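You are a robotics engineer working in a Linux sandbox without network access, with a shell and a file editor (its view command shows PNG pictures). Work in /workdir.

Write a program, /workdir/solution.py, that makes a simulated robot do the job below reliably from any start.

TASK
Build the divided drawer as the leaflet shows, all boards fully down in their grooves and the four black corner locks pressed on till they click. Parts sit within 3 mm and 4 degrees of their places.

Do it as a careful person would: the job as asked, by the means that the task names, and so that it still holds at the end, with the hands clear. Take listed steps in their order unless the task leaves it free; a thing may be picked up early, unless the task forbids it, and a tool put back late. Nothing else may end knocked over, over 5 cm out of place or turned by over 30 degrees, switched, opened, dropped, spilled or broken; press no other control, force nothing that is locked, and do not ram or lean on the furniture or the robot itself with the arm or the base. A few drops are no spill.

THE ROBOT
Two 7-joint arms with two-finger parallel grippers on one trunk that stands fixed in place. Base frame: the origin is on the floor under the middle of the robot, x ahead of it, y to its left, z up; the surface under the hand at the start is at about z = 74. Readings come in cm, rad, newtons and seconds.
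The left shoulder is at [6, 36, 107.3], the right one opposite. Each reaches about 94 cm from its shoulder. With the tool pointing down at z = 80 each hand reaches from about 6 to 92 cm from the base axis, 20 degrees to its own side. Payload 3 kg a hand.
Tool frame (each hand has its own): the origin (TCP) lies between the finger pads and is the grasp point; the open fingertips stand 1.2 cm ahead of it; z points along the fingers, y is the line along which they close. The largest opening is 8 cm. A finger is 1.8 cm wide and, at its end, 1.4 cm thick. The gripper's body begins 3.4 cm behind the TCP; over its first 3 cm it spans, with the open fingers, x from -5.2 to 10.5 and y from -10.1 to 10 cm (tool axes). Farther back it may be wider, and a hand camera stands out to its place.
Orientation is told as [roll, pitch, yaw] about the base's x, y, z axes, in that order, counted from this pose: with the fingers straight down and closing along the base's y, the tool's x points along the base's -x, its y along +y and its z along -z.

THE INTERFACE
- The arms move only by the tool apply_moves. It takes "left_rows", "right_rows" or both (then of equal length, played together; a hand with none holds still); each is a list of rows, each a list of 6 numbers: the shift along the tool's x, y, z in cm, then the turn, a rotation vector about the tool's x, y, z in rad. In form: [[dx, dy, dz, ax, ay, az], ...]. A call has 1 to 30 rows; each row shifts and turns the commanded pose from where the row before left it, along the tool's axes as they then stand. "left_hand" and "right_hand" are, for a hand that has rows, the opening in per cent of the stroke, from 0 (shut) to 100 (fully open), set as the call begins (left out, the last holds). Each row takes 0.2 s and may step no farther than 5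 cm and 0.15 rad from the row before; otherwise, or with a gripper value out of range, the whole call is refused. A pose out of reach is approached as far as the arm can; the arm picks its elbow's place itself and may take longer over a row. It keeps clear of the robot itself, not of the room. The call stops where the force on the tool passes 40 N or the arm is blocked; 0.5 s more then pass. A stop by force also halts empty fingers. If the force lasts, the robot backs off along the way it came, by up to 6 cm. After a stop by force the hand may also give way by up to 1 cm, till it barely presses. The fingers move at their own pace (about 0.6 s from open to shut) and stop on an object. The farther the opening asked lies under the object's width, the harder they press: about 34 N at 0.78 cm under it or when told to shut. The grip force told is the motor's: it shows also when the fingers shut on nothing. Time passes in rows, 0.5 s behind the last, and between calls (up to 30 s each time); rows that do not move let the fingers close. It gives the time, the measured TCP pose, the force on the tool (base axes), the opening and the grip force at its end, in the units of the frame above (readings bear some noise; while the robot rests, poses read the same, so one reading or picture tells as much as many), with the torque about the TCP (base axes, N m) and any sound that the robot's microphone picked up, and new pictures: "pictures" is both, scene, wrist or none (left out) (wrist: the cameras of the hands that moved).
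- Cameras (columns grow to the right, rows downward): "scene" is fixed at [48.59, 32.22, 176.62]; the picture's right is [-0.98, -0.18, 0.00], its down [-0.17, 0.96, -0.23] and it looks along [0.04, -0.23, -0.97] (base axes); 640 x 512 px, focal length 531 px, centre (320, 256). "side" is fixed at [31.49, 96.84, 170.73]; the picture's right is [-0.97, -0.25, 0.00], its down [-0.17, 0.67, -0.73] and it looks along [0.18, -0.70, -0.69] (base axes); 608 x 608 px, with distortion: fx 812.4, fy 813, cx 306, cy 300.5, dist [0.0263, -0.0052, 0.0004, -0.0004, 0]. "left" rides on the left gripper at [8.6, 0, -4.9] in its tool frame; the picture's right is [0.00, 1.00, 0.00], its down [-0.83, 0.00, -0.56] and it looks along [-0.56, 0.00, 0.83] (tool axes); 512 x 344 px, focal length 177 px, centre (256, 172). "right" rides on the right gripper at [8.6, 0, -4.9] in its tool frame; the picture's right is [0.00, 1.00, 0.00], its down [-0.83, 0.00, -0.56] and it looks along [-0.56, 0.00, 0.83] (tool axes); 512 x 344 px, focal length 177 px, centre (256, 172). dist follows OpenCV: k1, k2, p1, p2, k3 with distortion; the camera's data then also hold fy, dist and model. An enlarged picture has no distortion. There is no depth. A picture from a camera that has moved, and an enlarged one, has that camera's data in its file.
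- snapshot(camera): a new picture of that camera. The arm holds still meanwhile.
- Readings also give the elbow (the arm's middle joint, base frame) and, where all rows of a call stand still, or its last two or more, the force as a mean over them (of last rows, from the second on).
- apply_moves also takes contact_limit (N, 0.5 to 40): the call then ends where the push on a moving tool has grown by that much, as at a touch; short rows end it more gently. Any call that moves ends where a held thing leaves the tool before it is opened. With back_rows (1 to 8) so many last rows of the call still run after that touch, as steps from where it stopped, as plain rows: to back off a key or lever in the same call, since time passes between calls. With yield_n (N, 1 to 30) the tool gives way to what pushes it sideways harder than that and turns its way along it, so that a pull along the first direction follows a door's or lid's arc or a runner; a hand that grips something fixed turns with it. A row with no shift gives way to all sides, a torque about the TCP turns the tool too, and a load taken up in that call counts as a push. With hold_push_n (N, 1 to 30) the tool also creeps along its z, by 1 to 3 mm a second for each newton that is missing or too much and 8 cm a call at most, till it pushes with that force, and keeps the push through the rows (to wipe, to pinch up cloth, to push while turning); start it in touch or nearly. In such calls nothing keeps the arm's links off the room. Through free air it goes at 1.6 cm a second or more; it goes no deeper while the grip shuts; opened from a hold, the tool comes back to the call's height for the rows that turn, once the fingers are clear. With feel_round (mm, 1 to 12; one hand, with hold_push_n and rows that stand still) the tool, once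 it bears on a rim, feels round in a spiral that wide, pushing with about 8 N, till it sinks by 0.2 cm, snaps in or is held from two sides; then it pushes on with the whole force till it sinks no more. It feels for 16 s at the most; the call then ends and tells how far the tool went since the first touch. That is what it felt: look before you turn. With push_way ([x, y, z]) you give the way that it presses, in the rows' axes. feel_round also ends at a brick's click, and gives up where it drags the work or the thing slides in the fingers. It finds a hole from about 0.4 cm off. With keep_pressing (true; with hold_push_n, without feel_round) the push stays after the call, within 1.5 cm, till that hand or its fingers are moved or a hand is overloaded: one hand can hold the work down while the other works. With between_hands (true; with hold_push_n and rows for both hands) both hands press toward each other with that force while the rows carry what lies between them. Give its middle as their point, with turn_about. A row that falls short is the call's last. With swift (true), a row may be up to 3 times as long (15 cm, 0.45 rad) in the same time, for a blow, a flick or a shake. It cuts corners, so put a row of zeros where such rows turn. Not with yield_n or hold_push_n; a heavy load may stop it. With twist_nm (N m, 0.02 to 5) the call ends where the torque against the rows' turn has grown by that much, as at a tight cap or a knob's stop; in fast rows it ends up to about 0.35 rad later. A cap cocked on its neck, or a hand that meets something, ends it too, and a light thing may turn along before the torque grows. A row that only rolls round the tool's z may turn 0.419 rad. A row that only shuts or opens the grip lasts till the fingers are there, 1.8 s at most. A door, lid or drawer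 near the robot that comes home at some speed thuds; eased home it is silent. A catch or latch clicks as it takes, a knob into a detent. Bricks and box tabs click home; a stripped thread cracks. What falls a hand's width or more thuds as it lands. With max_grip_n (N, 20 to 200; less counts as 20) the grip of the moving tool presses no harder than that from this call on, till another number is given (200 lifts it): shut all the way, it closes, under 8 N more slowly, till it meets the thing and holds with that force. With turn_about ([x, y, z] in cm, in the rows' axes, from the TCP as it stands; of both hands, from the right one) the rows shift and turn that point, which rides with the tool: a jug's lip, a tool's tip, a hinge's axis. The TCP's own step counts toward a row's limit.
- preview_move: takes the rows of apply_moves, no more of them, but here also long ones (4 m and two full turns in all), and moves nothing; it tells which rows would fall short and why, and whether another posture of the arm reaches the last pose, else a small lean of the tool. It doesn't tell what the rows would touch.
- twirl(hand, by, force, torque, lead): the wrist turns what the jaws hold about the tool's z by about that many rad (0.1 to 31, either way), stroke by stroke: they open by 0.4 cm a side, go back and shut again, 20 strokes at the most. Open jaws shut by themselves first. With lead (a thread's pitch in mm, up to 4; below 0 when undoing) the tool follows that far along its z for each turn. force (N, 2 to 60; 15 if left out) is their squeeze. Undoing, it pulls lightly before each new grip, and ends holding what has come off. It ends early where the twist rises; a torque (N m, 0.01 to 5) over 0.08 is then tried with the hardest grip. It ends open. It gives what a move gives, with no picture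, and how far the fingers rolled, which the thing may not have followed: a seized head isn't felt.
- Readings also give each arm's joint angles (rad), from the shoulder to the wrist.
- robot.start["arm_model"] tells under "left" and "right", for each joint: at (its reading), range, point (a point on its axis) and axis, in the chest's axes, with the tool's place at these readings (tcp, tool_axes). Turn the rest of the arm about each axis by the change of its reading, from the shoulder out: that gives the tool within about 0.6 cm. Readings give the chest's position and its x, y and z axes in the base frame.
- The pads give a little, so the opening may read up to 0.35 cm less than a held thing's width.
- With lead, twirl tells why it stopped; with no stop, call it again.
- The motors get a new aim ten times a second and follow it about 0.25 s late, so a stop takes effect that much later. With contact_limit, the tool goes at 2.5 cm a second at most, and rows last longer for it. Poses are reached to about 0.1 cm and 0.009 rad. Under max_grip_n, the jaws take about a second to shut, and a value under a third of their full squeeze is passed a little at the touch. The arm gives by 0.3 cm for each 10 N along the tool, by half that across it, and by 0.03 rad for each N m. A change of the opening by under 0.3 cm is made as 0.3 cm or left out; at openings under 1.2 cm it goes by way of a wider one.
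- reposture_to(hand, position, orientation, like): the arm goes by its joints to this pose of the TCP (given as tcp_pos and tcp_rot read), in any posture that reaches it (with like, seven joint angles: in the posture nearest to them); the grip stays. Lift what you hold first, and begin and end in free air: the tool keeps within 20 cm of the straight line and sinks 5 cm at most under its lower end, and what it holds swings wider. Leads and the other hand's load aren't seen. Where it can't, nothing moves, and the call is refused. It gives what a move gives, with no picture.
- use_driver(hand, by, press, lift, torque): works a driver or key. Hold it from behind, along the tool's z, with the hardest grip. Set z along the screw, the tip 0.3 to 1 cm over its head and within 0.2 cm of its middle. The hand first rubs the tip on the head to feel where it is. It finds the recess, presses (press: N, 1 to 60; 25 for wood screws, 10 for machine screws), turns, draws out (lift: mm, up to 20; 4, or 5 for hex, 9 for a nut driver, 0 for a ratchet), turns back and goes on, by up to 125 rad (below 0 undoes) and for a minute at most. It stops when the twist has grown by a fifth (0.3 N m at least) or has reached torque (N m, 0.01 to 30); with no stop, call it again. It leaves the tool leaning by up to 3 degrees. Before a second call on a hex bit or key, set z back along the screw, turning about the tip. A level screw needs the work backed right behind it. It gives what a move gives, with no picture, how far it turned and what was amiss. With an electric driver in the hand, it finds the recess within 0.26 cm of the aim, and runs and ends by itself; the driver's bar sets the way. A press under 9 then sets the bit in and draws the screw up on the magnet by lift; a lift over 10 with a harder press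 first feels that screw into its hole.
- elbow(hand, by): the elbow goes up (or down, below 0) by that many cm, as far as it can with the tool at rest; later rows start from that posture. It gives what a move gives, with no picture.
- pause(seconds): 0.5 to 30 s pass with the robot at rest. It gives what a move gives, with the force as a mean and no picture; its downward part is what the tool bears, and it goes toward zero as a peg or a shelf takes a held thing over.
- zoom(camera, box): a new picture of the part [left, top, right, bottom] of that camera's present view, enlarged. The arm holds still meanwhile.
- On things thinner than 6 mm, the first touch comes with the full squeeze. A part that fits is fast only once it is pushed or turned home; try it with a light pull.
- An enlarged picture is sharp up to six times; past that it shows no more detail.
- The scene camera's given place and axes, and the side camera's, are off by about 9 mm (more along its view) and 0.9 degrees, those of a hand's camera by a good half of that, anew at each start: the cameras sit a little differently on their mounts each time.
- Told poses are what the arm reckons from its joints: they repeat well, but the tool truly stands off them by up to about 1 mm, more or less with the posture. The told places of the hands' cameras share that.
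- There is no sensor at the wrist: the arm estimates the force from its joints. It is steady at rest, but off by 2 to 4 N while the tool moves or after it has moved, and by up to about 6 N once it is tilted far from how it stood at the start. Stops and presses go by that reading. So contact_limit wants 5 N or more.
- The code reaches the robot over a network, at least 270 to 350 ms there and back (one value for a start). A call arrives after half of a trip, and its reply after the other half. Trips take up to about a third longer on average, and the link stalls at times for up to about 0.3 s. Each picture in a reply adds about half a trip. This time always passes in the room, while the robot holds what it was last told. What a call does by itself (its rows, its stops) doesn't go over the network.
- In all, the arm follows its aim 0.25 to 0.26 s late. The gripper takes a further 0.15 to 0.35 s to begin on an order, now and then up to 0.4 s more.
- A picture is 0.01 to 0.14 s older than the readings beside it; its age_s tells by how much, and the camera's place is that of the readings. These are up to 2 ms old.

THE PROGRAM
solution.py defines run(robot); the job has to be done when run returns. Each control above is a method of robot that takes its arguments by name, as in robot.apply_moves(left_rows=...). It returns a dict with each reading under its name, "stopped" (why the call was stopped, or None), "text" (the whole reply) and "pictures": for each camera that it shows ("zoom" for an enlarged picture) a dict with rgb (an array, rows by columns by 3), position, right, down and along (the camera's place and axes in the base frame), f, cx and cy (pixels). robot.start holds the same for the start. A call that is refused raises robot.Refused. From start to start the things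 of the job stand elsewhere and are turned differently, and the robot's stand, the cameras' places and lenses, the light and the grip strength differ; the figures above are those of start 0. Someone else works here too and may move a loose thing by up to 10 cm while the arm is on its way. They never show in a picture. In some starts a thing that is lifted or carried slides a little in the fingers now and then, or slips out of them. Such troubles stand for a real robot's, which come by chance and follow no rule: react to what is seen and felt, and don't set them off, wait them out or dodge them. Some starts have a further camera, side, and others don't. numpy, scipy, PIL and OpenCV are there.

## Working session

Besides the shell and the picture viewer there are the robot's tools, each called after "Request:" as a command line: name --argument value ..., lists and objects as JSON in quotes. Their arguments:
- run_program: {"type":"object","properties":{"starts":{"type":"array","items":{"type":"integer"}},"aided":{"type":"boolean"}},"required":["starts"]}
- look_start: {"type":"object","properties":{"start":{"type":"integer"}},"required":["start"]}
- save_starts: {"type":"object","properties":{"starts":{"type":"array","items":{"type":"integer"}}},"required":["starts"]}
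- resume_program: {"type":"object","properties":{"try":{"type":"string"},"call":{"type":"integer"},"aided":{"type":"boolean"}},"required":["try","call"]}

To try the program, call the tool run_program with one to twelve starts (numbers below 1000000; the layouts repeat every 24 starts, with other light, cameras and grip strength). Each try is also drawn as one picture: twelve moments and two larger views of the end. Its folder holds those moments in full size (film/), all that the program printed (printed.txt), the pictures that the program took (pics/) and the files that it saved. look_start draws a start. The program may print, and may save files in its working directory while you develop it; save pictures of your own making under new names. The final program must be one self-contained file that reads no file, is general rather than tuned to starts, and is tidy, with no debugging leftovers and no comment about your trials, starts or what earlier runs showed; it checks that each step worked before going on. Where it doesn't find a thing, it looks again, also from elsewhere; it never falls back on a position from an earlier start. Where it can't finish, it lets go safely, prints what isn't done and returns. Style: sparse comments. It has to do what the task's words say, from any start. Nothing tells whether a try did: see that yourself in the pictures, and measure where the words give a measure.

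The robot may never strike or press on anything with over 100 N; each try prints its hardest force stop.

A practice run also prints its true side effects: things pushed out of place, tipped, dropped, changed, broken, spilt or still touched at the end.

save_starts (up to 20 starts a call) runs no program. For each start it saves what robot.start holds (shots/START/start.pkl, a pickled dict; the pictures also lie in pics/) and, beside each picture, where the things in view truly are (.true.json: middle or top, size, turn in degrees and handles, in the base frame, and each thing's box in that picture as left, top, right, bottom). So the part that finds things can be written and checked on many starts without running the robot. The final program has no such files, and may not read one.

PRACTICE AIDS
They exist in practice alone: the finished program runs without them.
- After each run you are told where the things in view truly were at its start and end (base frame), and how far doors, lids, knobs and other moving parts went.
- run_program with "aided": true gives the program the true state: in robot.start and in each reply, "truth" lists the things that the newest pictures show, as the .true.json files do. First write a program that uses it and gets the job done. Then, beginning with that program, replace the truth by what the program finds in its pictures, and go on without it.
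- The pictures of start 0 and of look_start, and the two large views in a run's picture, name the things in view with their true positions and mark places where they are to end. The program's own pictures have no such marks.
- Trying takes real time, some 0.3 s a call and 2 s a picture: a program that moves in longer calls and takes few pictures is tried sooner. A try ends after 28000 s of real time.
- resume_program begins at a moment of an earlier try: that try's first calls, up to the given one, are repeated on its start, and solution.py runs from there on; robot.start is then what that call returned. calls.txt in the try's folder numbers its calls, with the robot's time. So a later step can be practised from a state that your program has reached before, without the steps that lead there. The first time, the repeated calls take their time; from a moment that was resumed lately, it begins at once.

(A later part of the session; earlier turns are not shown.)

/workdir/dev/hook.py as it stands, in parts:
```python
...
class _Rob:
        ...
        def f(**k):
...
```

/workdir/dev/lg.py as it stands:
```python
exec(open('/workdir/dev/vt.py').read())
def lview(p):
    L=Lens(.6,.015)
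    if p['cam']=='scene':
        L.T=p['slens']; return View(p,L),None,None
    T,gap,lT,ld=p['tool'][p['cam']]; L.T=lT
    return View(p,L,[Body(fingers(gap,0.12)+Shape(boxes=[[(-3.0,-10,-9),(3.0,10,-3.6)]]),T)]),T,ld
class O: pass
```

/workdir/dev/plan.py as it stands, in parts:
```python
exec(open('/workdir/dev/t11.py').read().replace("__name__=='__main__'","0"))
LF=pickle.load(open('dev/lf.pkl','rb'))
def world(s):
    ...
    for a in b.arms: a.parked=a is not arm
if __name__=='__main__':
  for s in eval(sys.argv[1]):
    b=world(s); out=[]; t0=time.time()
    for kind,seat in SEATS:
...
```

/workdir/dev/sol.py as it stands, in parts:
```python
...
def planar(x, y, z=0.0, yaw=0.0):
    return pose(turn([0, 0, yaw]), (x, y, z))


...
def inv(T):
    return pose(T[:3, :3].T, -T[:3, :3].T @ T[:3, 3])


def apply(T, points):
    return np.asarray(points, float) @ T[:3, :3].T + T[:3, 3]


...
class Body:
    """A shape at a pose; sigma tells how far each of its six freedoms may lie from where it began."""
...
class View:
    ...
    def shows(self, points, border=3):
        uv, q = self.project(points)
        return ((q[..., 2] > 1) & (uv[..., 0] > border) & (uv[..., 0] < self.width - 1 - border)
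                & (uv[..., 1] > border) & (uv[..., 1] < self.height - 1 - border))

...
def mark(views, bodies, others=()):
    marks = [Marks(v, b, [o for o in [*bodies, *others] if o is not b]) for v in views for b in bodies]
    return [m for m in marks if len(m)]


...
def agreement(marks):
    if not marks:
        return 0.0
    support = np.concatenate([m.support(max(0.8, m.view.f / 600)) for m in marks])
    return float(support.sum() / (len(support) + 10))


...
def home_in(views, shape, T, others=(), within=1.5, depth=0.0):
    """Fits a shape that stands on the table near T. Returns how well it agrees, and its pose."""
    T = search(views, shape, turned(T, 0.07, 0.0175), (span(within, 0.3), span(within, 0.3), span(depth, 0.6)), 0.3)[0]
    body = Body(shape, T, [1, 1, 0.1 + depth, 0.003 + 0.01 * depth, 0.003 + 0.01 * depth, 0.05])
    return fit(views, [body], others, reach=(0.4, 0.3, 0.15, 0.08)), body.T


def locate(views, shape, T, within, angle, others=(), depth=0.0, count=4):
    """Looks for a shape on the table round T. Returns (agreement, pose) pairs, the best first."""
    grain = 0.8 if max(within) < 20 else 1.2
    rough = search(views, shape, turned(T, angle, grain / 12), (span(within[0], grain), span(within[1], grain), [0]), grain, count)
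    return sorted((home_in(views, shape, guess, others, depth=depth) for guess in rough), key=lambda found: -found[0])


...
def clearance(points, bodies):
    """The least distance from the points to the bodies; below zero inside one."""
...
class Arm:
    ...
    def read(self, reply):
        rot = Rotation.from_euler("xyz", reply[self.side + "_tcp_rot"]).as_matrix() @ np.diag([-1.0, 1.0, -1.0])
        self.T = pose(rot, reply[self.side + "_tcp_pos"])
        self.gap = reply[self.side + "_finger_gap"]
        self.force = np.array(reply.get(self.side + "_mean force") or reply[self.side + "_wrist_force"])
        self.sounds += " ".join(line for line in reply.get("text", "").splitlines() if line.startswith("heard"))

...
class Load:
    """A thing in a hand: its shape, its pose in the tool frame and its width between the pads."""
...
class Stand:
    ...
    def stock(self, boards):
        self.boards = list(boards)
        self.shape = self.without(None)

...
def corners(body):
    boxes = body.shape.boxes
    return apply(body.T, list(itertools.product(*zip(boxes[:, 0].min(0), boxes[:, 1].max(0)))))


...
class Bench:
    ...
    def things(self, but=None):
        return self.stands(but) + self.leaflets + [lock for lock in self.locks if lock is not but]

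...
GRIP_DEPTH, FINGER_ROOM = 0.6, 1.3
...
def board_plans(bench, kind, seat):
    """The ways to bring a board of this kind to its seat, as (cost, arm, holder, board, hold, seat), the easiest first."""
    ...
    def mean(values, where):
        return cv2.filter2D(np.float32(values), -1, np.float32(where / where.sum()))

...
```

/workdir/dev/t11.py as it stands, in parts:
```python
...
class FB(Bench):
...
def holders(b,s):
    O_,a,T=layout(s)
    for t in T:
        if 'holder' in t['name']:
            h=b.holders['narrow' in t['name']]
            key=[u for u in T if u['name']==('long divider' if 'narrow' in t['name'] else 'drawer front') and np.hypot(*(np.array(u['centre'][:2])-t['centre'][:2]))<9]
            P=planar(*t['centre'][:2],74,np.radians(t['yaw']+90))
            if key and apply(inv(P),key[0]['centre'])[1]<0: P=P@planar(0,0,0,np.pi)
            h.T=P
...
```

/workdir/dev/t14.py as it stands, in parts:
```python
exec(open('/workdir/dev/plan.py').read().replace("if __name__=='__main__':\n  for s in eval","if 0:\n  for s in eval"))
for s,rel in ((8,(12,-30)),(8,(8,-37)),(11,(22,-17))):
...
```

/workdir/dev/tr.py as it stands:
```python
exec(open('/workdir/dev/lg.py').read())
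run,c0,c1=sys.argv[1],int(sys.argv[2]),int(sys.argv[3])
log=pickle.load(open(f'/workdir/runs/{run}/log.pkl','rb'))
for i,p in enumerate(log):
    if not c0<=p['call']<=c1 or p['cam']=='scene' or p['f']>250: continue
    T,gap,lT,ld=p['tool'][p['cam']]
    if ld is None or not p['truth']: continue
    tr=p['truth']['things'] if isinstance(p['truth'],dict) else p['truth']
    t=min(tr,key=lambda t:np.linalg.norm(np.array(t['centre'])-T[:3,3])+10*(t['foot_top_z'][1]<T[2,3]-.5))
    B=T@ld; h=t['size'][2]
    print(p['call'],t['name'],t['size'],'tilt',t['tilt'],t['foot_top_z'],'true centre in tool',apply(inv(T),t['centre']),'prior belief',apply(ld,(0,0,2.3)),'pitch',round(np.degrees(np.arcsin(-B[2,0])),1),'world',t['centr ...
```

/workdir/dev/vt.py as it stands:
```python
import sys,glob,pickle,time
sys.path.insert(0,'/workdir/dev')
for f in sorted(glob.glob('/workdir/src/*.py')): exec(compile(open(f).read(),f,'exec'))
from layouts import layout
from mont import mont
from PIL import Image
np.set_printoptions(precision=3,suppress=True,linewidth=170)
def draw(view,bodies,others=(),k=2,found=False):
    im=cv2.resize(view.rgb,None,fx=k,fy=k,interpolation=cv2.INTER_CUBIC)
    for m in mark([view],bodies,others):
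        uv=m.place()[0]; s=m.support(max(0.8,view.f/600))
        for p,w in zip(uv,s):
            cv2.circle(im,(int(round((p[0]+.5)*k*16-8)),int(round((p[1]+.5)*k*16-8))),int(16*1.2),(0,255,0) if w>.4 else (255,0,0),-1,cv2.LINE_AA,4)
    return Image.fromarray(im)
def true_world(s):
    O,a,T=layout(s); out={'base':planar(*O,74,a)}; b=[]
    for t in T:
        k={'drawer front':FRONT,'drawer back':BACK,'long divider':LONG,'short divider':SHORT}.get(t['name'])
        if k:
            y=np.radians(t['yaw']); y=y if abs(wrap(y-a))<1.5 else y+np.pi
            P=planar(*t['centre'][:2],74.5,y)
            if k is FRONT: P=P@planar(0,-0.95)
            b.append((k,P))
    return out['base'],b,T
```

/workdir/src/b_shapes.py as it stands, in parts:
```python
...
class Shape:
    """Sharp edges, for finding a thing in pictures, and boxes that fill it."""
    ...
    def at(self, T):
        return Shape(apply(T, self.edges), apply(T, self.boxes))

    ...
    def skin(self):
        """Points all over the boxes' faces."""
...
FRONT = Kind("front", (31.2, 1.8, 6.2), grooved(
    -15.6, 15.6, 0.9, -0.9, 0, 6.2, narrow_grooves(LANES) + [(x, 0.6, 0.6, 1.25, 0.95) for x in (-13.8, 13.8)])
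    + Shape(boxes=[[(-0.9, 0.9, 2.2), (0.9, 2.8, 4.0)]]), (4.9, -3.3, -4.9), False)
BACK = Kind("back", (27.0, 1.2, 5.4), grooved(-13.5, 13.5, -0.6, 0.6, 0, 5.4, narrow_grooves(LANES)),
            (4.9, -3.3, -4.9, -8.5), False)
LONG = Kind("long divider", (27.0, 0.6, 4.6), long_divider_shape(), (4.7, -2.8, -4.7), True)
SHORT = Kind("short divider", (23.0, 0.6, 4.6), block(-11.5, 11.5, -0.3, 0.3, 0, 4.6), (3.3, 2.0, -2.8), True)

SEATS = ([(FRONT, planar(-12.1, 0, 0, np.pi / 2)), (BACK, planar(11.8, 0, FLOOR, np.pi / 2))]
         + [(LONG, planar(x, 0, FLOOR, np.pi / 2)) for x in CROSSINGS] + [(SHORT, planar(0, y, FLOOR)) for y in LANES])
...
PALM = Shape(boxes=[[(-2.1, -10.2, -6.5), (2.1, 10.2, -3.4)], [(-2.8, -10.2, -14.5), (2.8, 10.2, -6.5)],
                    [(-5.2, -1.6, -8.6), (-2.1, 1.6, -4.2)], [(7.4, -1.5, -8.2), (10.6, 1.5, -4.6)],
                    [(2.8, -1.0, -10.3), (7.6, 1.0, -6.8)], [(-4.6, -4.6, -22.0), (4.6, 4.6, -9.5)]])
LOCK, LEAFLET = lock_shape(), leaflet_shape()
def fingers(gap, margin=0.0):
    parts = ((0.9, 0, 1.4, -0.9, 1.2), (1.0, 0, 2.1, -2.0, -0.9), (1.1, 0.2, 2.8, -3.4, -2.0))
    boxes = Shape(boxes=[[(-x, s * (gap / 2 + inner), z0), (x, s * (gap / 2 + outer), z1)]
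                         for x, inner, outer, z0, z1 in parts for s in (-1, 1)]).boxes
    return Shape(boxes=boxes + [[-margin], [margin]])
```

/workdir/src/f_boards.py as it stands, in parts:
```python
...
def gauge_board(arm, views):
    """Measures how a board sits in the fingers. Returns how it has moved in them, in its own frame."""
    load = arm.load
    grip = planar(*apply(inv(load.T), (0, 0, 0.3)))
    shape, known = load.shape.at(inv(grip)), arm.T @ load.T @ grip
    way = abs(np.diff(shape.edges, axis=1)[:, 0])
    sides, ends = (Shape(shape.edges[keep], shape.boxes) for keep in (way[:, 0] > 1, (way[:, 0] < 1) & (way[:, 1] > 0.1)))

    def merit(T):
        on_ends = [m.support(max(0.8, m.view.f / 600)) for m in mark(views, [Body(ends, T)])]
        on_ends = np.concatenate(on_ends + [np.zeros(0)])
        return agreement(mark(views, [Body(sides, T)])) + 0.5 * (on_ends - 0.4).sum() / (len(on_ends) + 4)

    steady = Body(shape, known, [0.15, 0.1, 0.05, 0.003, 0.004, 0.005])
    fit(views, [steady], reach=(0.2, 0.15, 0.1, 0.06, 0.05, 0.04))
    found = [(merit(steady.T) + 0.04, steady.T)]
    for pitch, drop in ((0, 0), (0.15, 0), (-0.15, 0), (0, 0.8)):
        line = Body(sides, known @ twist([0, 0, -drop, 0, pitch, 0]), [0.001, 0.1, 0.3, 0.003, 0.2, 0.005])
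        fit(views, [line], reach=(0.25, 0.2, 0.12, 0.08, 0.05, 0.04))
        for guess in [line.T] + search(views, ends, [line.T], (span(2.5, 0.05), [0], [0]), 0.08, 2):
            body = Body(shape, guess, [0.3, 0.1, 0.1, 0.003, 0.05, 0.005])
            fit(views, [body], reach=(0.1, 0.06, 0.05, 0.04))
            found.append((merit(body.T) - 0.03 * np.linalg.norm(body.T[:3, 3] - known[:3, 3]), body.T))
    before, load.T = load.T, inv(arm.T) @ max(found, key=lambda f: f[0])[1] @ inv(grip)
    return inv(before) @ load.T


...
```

View /workdir/pics/a.png

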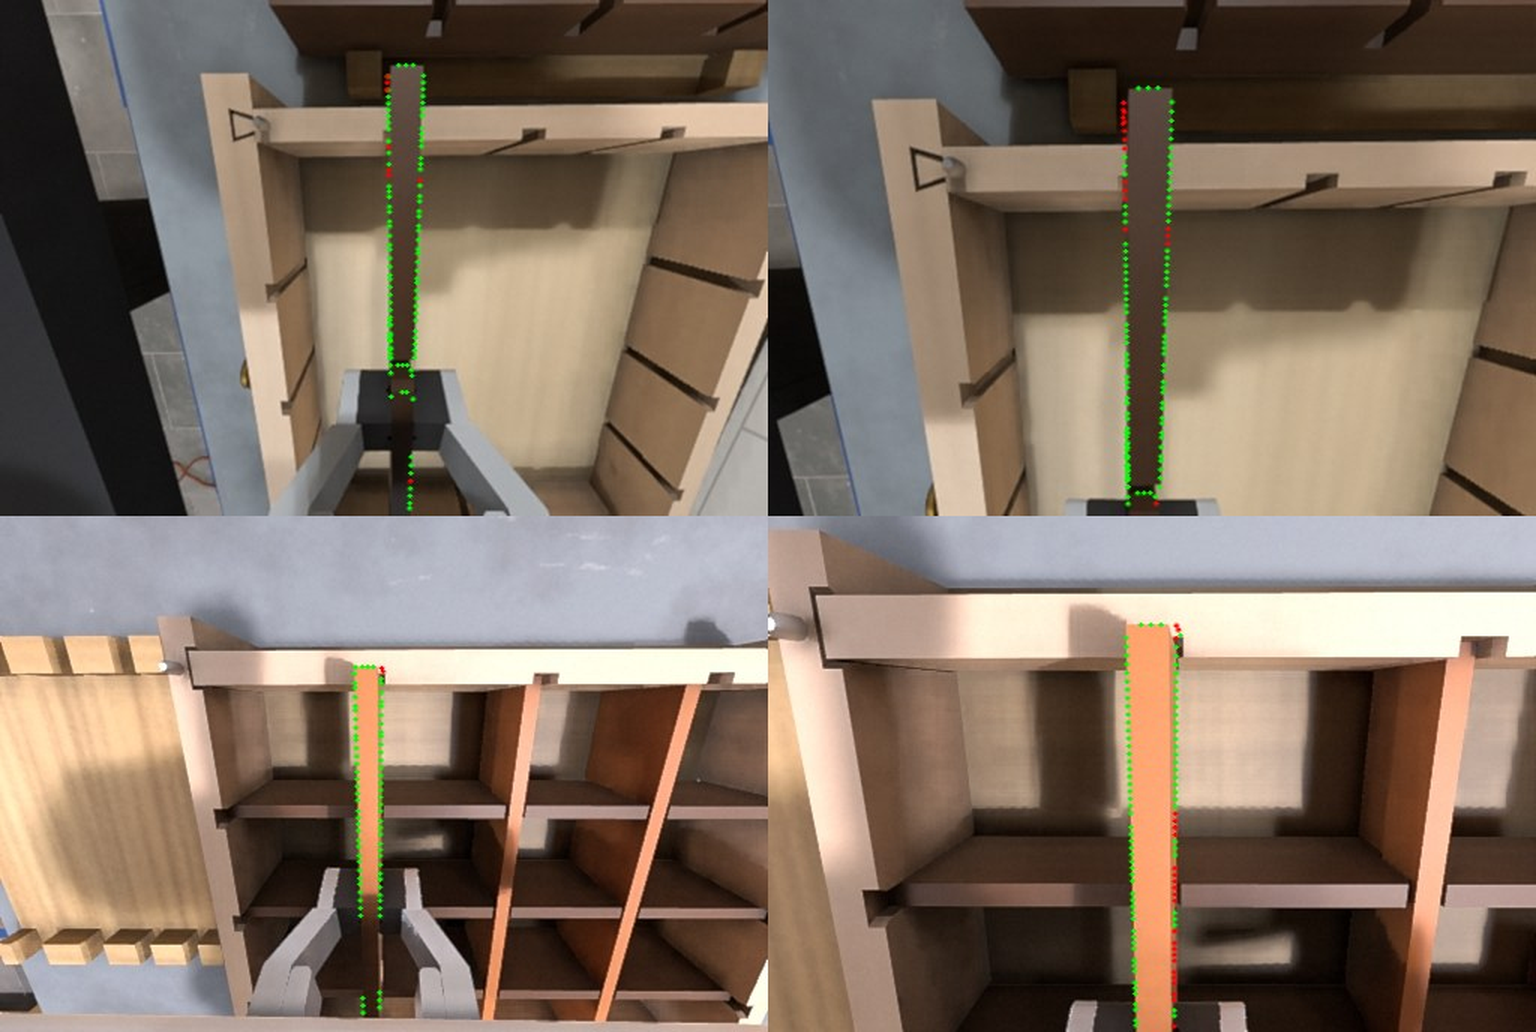

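```bash
cd /workdir; python3 - <<'EOF'
p='src/f_boards.py'; s=open(p).read()
s=s.replace('''    shape, known = load.shape.at(inv(grip)), arm.T @ load.T @ grip
    way = abs(np.diff(shape.edges, axis=1)[:, 0])
''','''    edges, known = load.shape.edges.copy(), arm.T @ load.T @ grip
    way = abs(np.diff(edges, axis=1)[:, 0])
    eye = apply(inv(arm.T @ load.T), views[0].T[:3, 3])[1]
    if abs(eye) > load.width / 2:  # a face shows, so its foot makes the outline
        edges[(way[:, 0] > 1) & (edges[:, 0, 1] * eye > 0), :, 2] = 0.15
    shape = Shape(edges, load.shape.boxes).at(inv(grip))
''')
open(p,'w').write(s)
EOF
cat > dev/t15.py <<'EOF'
exec(open('/workdir/dev/lg.py').read())
K={'drawer front':FRONT,'drawer back':BACK,'long divider':LONG,'short divider':SHORT}
for run in sys.argv[1:]:
  log=pickle.load(open(f'/workdir/runs/{run}/log.pkl','rb')); first=None; out=[]
  for i,p in enumerate(log[:-1]):
    if p['cam']=='scene': continue
    if p['tool'][p['cam']][3] is None: first=None; continue
    if log[i+1]['cam']!=p['cam'] or log[i+1]['f']<=p['f'] or not p['truth']: continue
    v,T,ld=lview(p); z=lview(log[i+1])[0]
    tr=p['truth']['things'] if isinstance(p['truth'],dict) else p['truth']
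    t=min(tr,key=lambda t:np.linalg.norm(np.array(t['centre'])-T[:3,3])+10*(t['foot_top_z'][1]<T[2,3]-.5))
    if t['name'] not in K: continue
    kind=K[t['name']]
    if first is None:
        first=ld; arm=O(); arm.load=Load(kind.shape,ld,kind.thickness); out.append('\n  '+kind.name[:8])
    arm.T=T; d=gauge_board(arm,[v,z]); B=T@arm.load.T
    tp=np.degrees(np.arcsin((t['foot_top_z'][1]-t['foot_top_z'][0]-kind.height*np.cos(np.radians(t['tilt'])))/kind.length))
    e=apply(inv(B),t['centre'])-(0,0,kind.height/2)
    out.append(f"{p['call']}:{abs(np.degrees(np.arcsin(B[2,0]))):.1f}/{tp:.1f}({e[0]:.1f},{e[2]:.1f})")
  print(run,' '.join(out).replace('-0.0','0').replace('0.0','0'))
EOF
python3 dev/t15.py 016_start1 016_start3 > /tmp/p1.txt & python3 dev/t15.py 016_start5 016_start7 > /tmp/p2.txt; wait; cat /tmp/p1.txt /tmp/p2.txt
```

```text
016_start1 
  front 36:0.7/0(0,0.1) 40:0.1/0.4(0,0.1) 
  back 54:0.1/0(0,-0.1) 58:0.1/0.2(0,0) 
  long div 71:0.1/0.2(0,-0.1) 76:0.4/0.2(0,0) 
  long div 89:0/0(0,0) 94:0.4/0.4(0,-0.1) 
  long div 107:0.1/0(0,-0.1) 111:0.1/0.2(0,-0.1) 
  short di 124:0.2/0.3(0,0) 129:0/0(0,-0.1) 
  short di 142:0/0(0,-0.1) 146:0/0.2(0,-0.1) 
  short di 170:0.4/0.5(-0.1,0.1) 174:0.4/0.5(-0.1,0) 178:3.8/3.8(0,0.1) 182:4.4/4.8(-0.1,0.1) 186:3.9/4.3(-0.1,0.1) 190:7.6/6.6(-0.1,-0.1) 194:5.6/4.5(-0.1,0) 198:5.8/7.3(-0.1,0.1) 202:5.5/4.5(0,-0.1) 206:4.9/4.0(-0.1,-0.2) 211:5.6/4.5(0,-0.1) 215:5.2/4.0(0,-0.2) 220:5.5/3.8(0,-0.2) 225:4.8/2.8(0,-0.2) 229:5.7/3.8(-0.1,-0.2) 233:5.0/2.8(0,-0.2) 237:5.6/3.3(-0.1,-0.3) 243:5.1/3.0(-0.1,-0.3) 248:5.5/1.2(0.1,-0.3) 253:7.6/3.0(0,-0.4)
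016_start3 
  front 22:0.1/0.4(-0.1,0) 28:0.1/0.2(0,0.1) 
  back 41:0.3/0.2(0.1,0) 45:0.5/0.6(0,0) 
  long div 58:0.2/0.6(0,0) 63:0.1/0.9(0,-0.1) 
  long div 76:0.1/0.2(0,0) 82:0.2/0.4(-0.1,0)
016_start5 
  front 23:0.1/0(0,0) 31:0.7/0.4(0.1,0) 
  back 44:0/0(0,-0.1) 50:0.6/0(0.1,0) 
  long div 63:0.1/0.2(0,-0.1) 67:0/0.2(0.1,0) 71:3.4/3.0(0,0) 75:4.2/4.5(0,0) 79:6.0/6.4(0.1,0) 82:2.9/3.4(0,0) 86:3.4/3.6(0.1,0) 91:11.6/12.2(0.1,0) 94:3.7/4.3(0,0) 98:3.6/4.1(0,0) 103:8.5/11.8(0.2,0.2) 106:0/3.2(0.2,0.2) 110:1.7/3.6(0.1,0.9) 114:3.5/1.5(0,0.8) 118:3.4/1.7(0.1,0.8) 
  long div 131:0.1/0.2(0,-0.1) 135:4.1/4.1(0,0) 139:1.7/1.9(0,0) 142:4.7/4.7(0.1,-0.1) 146:2.9/2.8(0.1,0) 151:3.1/3.2(0.1,-0.1) 158:3.3/3.2(0.1,-0.1) 163:3.1/2.8(0,-0.1) 167:2.8/2.8(0,0) 172:2.9/2.6(0,-0.1) 176:2.6/2.1(0,-0.1) 181:3.1/2.6(0,-0.1) 186:3.1/2.6(0.1,-0.1) 
  long div 199:0/0.2(0,-0.1) 203:2.9/4.3(0,0.1) 208:10.5/11.8(-0.1,0.2) 211:3.3/4.7(-0.1,0.2) 215:3.6/4.7(0,0.1) 219:1.1/2.3(-0.1,0.2) 222:1.5/0.4(-0.1,0.1) 226:2.0/0.9(0,0.1) 
  short di 239:0.2/0.2(0.1,0.1) 244:2.5/2.5(0.1,0) 
  short di 257:0.1/0.2(0.1,0) 264:1.5/1.8(0,0) 269:1.9/0.2(0.1,-0.1) 274:1.8/0.2(0,-0.1) 279:1.8/0(0,-0.1) 283:1.6/0.5(0.1,-0.1) 288:1.6/0(0,-0.1) 294:1.9/0.2(0.1,-0.1) 299:1.1/0.7(0,-0.1) 303:1.3/3.0(0,-0.1) 307:1.4/0.7(0,-0.1) 312:1.6/0.5(0,-0.1) 317:1.5/0(0.1,-0.1) 321:1.5/3.0(0,-0.1) 325:1.6/0(0.1,-0.1) 330:1.6/0(0,-0.1) 334:1.2/0.5(0,-0.1) 339:1.5/0.2(0,-0.1) 343:1.5/0.3(0,-0.1)
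016_start7 
  front 23:0.3/0.2(0,0) 29:0.1/0.2(0.1,-0.1) 
  back 42:0/0.2(0,-0.1) 47:0.1/0(0,-0.1) 
  long div 60:0.1/0.2(0,-0.1) 63:6.7/6.7(0,-0.1) 67:6.6/6.4(0,-0.1) 71:4.5/4.3(0,-0.1) 74:7.7/7.3(-0.1,-0.1) 80:5.6/5.4(0,-0.1) 85:5.9/5.6(0,-0.1) 90:5.7/5.1(0,-0.2) 95:5.7/5.1(0,-0.2) 101:6.0/5.4(0,-0.2) 106:5.6/4.7(0,-0.2) 113:3.8/3.0(0,-0.2) 117:7.6/6.9(0,-0.2) 123:7.0/6.0(0,-0.2) 128:11.5/11.3(0,-0.1) 131:6.6/6.0(0,-0.1) 135:6.5/6.2(0,-0.2)
```

```bash
cd /workdir; grep -v " pic " runs/016_start5/trace.txt | awk -F'[][ ]' '$2>=249 && $2<=305' | cut -c1-170; python3 dev/tr.py 016_start5 256 305 | awk 'NR%2' | cut -c1-8,38-200
```

```text
[249 70] PLAN short divider right holder 1 slot -1.75 hold [-3.3  0.   4. ] tilt 0.33 camx -1 slack 19.1 17.6
[251 70] track holder True [-0.002 -0.02   0.011  0.001  0.001 -0.001] 1.02
[252 70] align 0.58 -2/-6,-3 slack 18.9
[253 70] guarded -2.98 went [-0.03  0.03 -2.94] z 78.55 F [-0.65  0.09 -0.12] gap 1.9 
[258 71] gauge 0.589 [-0.157 -0.001  0.192 -0.     0.029  0.001] 0.76 gap 0.6
[258 71] track drawer True [-0.015  0.012 -0.019  0.    -0.     0.   ] 0.97
[262 71] align 0.59 11/-9,9 -4/13,-3 -5/13,-3 2/-16,-7 3/-2,4 slack 17.6
[263 71] guarded -3.14 went [-0.1  -0.02 -3.12] z 82.79 F [-1.15  1.35 -0.65] gap 0.6 
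[265 72] gauge 0.029 [ 0.017 -0.006  0.008 -0.     0.    -0.001] 0.73 gap 0.6
[266 72] guarded -4.82 went [ 0.1   0.03 -3.96] z 78.83 F [-1.4  0.  -0.7] gap 0.6 STOP
[270 72] gauge 0.21 [-0.047  0.018  0.161 -0.001  0.003  0.001] 0.76 gap 0.6
[270 73] track drawer True [ 0.037 -0.017  0.026  0.    -0.     0.   ] 0.97
[272 73] align 0.64 7/3,3 4/9,-9 0/-5,-2 slack 17.6
[273 73] guarded -3.1 went [-0.09  0.05 -3.09] z 82.62 F [ 0.16  0.98 -0.82] gap 0.6 
[275 73] gauge 0.064 [-0.053 -0.024  0.004 -0.001 -0.     0.001] 0.77 gap 0.6
[276 73] guarded -4.81 went [ 0.09  0.02 -3.81] z 78.81 F [0.2 0.7 0.8] gap 0.6 STOP
[280 74] gauge 0.096 [-0.084  0.036 -0.001 -0.001 -0.     0.001] 0.75 gap 0.6
[280 74] track drawer True [-0.035 -0.005 -0.037 -0.001  0.001 -0.   ] 0.98
[281 74] align 0.61 10/7,6 -4/2,0 slack 17.6
[282 74] guarded -3.16 went [ 0.06  0.01 -3.19] z 82.54 F [-1.35  0.92 -1.5 ] gap 0.6 
[284 75] gauge 0.103 [-0.077 -0.063  0.005 -0.    -0.    -0.   ] 0.76 gap 0.6
[285 75] guarded -4.77 went [-0.03 -0.06 -3.77] z 78.77 F [-0.7  1.2  0. ] gap 0.6 STOP
[289 75] gauge 0.055 [-0.019  0.043 -0.    -0.001 -0.    -0.001] 0.76 gap 0.6
[289 75] track drawer True [-0.038 -0.018 -0.015  0.002 -0.     0.   ] 1.01
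[292 75] align 0.8 13/8,5 1/-6,10 6/-5,-9 -5/4,3 slack 17.6
[293 75] guarded -3.13 went [ 0.06 -0.08 -3.14] z 82.55 F [-1.98  0.8  -0.57] gap 0.6 
[295 76] gauge 0.136 [-0.128 -0.027  0.006 -0.001 -0.     0.002] 0.78 gap 0.6
[296 76] guarded -4.79 went [-0.06  0.04 -1.57] z 80.98 F [-2.1  0.4 -0.3] gap 0.6 STOP
[300 77] gauge 0.024 [-0.021 -0.008  0.009 -0.     0.    -0.   ] 0.76 gap 0.6
[300 77] track drawer True [-0.012 -0.03   0.024  0.001  0.001  0.   ] 0.81
[301 77] align 0.63 14/7,6 -3/-3,-3 slack 17.6
[302 77] guarded -3.18 went [ 0.14  0.04 -1.99] z 83.76 F [-5.4  0.5 -0.5] gap 0.6 STOP
[304 78] gauge 0.047 [-0.018  0.032  0.    -0.    -0.    -0.001] 0.75 gap 0.6
257 shorlt 0 [81.4, 86.1] true centre in tool [-3.741  0.031  0.565] prior belief [-3.715  0.     0.555] pitch -0.1 world [52.5, -6.0, 83.7]
269 shorlt 0 [81.1, 85.8] true centre in tool [-3.703  0.043  0.687] prior belief [-3.582 -0.005  0.391] pitch -0.2 world [52.4, -6.0, 83.4]
279 shorlt 0 [81.0, 85.6] true centre in tool [-3.475  0.016  0.693] prior belief [-3.445 -0.007  0.26 ] pitch -0.0 world [52.3, -6.0, 83.3]
288 shorlt 0 [81.0, 85.6] true centre in tool [-3.378  0.01   0.706] prior belief [-3.289 -0.03   0.304] pitch 0.1 world [52.3, -6.0, 83.3]
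299 shorlt 1 [80.8, 85.7] true centre in tool [-3.243  0.028  0.766] prior belief [-3.146 -0.009  0.342] pitch 0.5 world [52.3, -6.0, 83.2]
```

```bash
cd /workdir; grep "leaflets\|find \|PLAN" runs/016_start3/trace.txt | cut -c1-170; cat > dev/t16.py <<'EOF'
exec(open('/workdir/dev/plan.py').read().replace("if __name__=='__main__':\n  for s in eval","if 0:\n  for s in eval"))
b=world(3); b.leaflets=[Body(LEAFLET,planar(75.2,-25.9,74,np.radians(4.3)))]
b.drawer.stock(SEATS[:4]); b.holders[0].stock([])
kind,seat=SEATS[4]
hand = fingers(kind.thickness + FINGER_ROOM).skin()
for c, arm, holder, board, hold, place in board_plans(b, kind, seat)[:16]:
    pick, put = holder.T @ board[1] @ hold, b.drawer.T @ place @ hold
    print(round(c,1),arm.side,hold[:3,3],round(hold[2,0],2),round(hold[0,0]),[[round(clearance(apply(T,PALM.skin()),[x]),1) for x in b.things()] for T in (pick,put)])
EOF
python3 dev/t16.py | sed 's/np.float64//g'
```

```text
[5 4] find drawer (52.46,-31.84,74.00,179.70)
[5 8] leaflets ['(78.94,-25.73,74.02,4.35)']
[14 19] find holder (43.95,-7.03,74.00,0.07)
[14 27] find holder (45.95,-11.19,74.00,179.54)
[14 38] leaflets ['(75.18,-25.86,73.91,4.39)']
[14 38] PLAN front right holder 0 slot 5.85 hold [3.3 0.  5.6] tilt 0.33 camx -1 slack 16.6 5.1
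[33 39] PLAN back right holder 0 slot 1.15 hold [-4.9  0.   4.8] tilt 0.33 camx -1 slack 16.4 25.2
[50 41] PLAN long divider right holder 0 slot -5.95 hold [-4.7  0.   4. ] tilt 0.15 camx -1 slack 15.1 8.4
[68 43] PLAN long divider right holder 0 slot -2.55 hold [ 4.7 -0.   4. ] tilt 0.15 camx 1 slack 12.5 13.8
0.8 right [-4.7  0.   4. ] 0.32 -1 [[(0.8), 5.0, (1.7), 5.0], [(1.1), 5.0, 5.0, 5.0]]
0.9 right [-4.7  0.   4. ] 0.32 -1 [[(0.8), 5.0, (1.7), 5.0], [(1.1), 5.0, 5.0, 5.0]]
1.1 right [-4.7  0.   4. ] 0.43 -1 [[(0.4), 5.0, (0.9), 5.0], [(0.7), 5.0, 5.0, 5.0]]
1.2 right [-4.7  0.   4. ] 0.43 -1 [[(0.4), 5.0, (0.9), 5.0], [(0.7), 5.0, 5.0, 5.0]]
1.2 right [-4.7  0.   4. ] 0.15 -1 [[(1.3), 5.0, (2.4), 5.0], [(1.6), 5.0, 5.0, 5.0]]
1.4 right [-4.7  0.   4. ] 0.15 -1 [[(1.3), 5.0, (2.4), 5.0], [(1.6), 5.0, 5.0, 5.0]]
1.9 right [-4.7  0.   4. ] -0.2 -1 [[(1.2), 5.0, (2.3), 5.0], [(1.3), 5.0, (4.2), 5.0]]
2.0 right [2.8 0.  4. ] 0.32 -1 [[(0.8), 5.0, (1.7), 5.0], [(1.1), 5.0, 5.0, 5.0]]
2.1 right [2.8 0.  4. ] 0.32 -1 [[(0.8), 5.0, (1.7), 5.0], [(1.1), 5.0, 5.0, (5.0)]]
2.3 right [2.8 0.  4. ] 0.43 -1 [[(0.4), 5.0, (0.9), 5.0], [(0.7), 5.0, 5.0, 5.0]]
2.3 right [2.8 0.  4. ] 0.43 -1 [[(0.4), 5.0, (0.9), 5.0], [(0.7), 5.0, 5.0, (4.8)]]
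2.4 right [2.8 0.  4. ] 0.15 -1 [[(1.3), 5.0, (2.4), 5.0], [(1.6), 5.0, 5.0, 5.0]]
2.4 right [2.8 0.  4. ] 0.15 -1 [[(1.3), 5.0, (2.4), 5.0], [(1.6), 5.0, 5.0, 5.0]]
3.1 right [2.8 0.  4. ] -0.2 -1 [[(1.2), 5.0, (1.8), 5.0], [(1.5), 5.0, 5.0, 5.0]]
3.2 right [2.8 0.  4. ] -0.2 -1 [[(1.2), 5.0, (1.8), 5.0], [(1.5), 5.0, 5.0, 5.0]]
3.2 right [4.7 0.  4. ] 0.32 -1 [[(0.8), 5.0, (1.7), 5.0], [(1.1), 5.0, 5.0, 5.0]]
```

```bash
cd /workdir; cat > dev/t17.py <<'EOF'
exec(open('/workdir/dev/t11.py').read().replace("__name__=='__main__'","0"))
for run in sys.argv[1:]:
    log=pickle.load(open(f'runs/{run}/log.pkl','rb')); s=int(run.split('start')[1])
    b=FB(); holders(b,s); n=1
    while log[n]['cam']==log[1]['cam'] and log[n]['stands'][1] is None: n+=1
    last=log[n]; views=[]
    for p in log[:n]:
        p=dict(p,slens=last['slens'])
        if p['cam']!='scene': t=list(p['tool'][p['cam']]); t[2]=last['tool'][p['cam']][2]; p['tool']={p['cam']:t}
        views.append(lview(p)[0])
    b.drawer.T=last['stands'][0]; q=agreement(mark(views[1:],[b.drawer]))
    print(run,n,'quality',round(q,2),[round(float(v.shows(corners(h)).mean()),1) for h in b.holders if h.T is not None for v in views])
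    for h in b.holders:
        found=locate(views[:3],h.shape,planar(62,0,74),(38,78),np.pi,[b.drawer],0,8)
        out=[]
        for _,T in found[:4]:
            sc,T=max((home_in(views,h.shape,T@planar(0,0,0,a),[b.drawer]) for a in (0,np.pi)),key=lambda f:f[0])
            out.append((round(sc,2),T[:2,3].round().tolist(),h.T is not None and bool(np.linalg.norm(T[:2,3]-h.T[:2,3])<1)))
        print('  ',out)
EOF
python3 dev/t17.py 016_start1 016_start3 014_start8 > /tmp/p1.txt & python3 dev/t17.py 016_start5 016_start7 014_start0 > /tmp/p2.txt; wait; cat /tmp/p1.txt /tmp/p2.txt
```

```text
016_start1 5 quality 0.18 [1.0, 0.2, 0.6, 1.0, 0.8, 1.0, 1.0, 0.4, 1.0, 0.2]
   [(0.4, [66.0, 30.0], False), (0.31, [62.0, -16.0], False), (0.29, [61.0, -17.0], False), (0.28, [61.0, -17.0], False)]
   [(0.37, [62.0, -17.0], False), (0.36, [62.0, -17.0], False), (0.37, [62.0, -17.0], False), (0.32, [65.0, 23.0], False)]
016_start3 5 quality 0.74 [1.0, 1.0, 1.0, 0.5, 0.1, 1.0, 0.2, 0.2, 0.5, 0.9]
   [(0.75, [44.0, -7.0], True), (0.4, [57.0, -7.0], False), (0.43, [44.0, -10.0], False), (0.43, [44.0, -10.0], False)]
   [(0.55, [46.0, -11.0], False), (0.55, [46.0, -11.0], False), (0.54, [45.0, -11.0], False), (0.34, [44.0, -4.0], False)]
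014_start8 5 quality 0.69 [1.0, 0.6, 1.0, 0.4, 0.4, 1.0, 1.0, 0.1, 1.0, 0.4]
   [(0.69, [40.0, 25.0], True), (0.38, [43.0, 23.0], False), (0.33, [44.0, 22.0], False), (0.33, [72.0, -9.0], False)]
   [(0.73, [75.0, -13.0], True), (0.73, [75.0, -13.0], True), (0.39, [44.0, 23.0], False), (0.38, [43.0, 22.0], False)]
016_start5 5 quality 0.7 [1.0, 1.0, 0.4, 1.0, 0.2, 1.0, 0.5, 1.0, 0.8, 1.0]
   [(0.75, [55.0, 19.0], True), (0.35, [49.0, -28.0], False), (0.38, [50.0, -28.0], False), (0.33, [53.0, 15.0], False)]
   [(0.75, [49.0, -30.0], True), (0.75, [49.0, -30.0], True), (0.6, [50.0, -27.0], False), (0.6, [50.0, -27.0], False)]
016_start7 5 quality 0.62 [1.0, 0.5, 0.9, 0.5, 0.8, 1.0, 1.0, 0.2, 1.0, 0.2]
   [(0.69, [51.0, 23.0], True), (0.37, [51.0, 15.0], False), (0.32, [51.0, 18.0], False), (0.31, [48.0, -23.0], False)]
   [(0.67, [46.0, -27.0], True), (0.67, [46.0, -27.0], True), (0.48, [46.0, -23.0], False), (0.43, [49.0, 19.0], False)]
014_start0 5 quality 0.59 [1.0, 0.2, 0.8, 0.5, 0.6, 1.0, 1.0, 0.2, 0.9, 0.4]
   [(0.65, [52.0, 29.0], True), (0.37, [52.0, -18.0], False), (0.37, [52.0, -18.0], False), (0.32, [52.0, 26.0], False)]
   [(0.67, [52.0, -21.0], True), (0.55, [52.0, -17.0], False), (0.67, [52.0, -21.0], True), (0.55, [52.0, -17.0], False)]
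```

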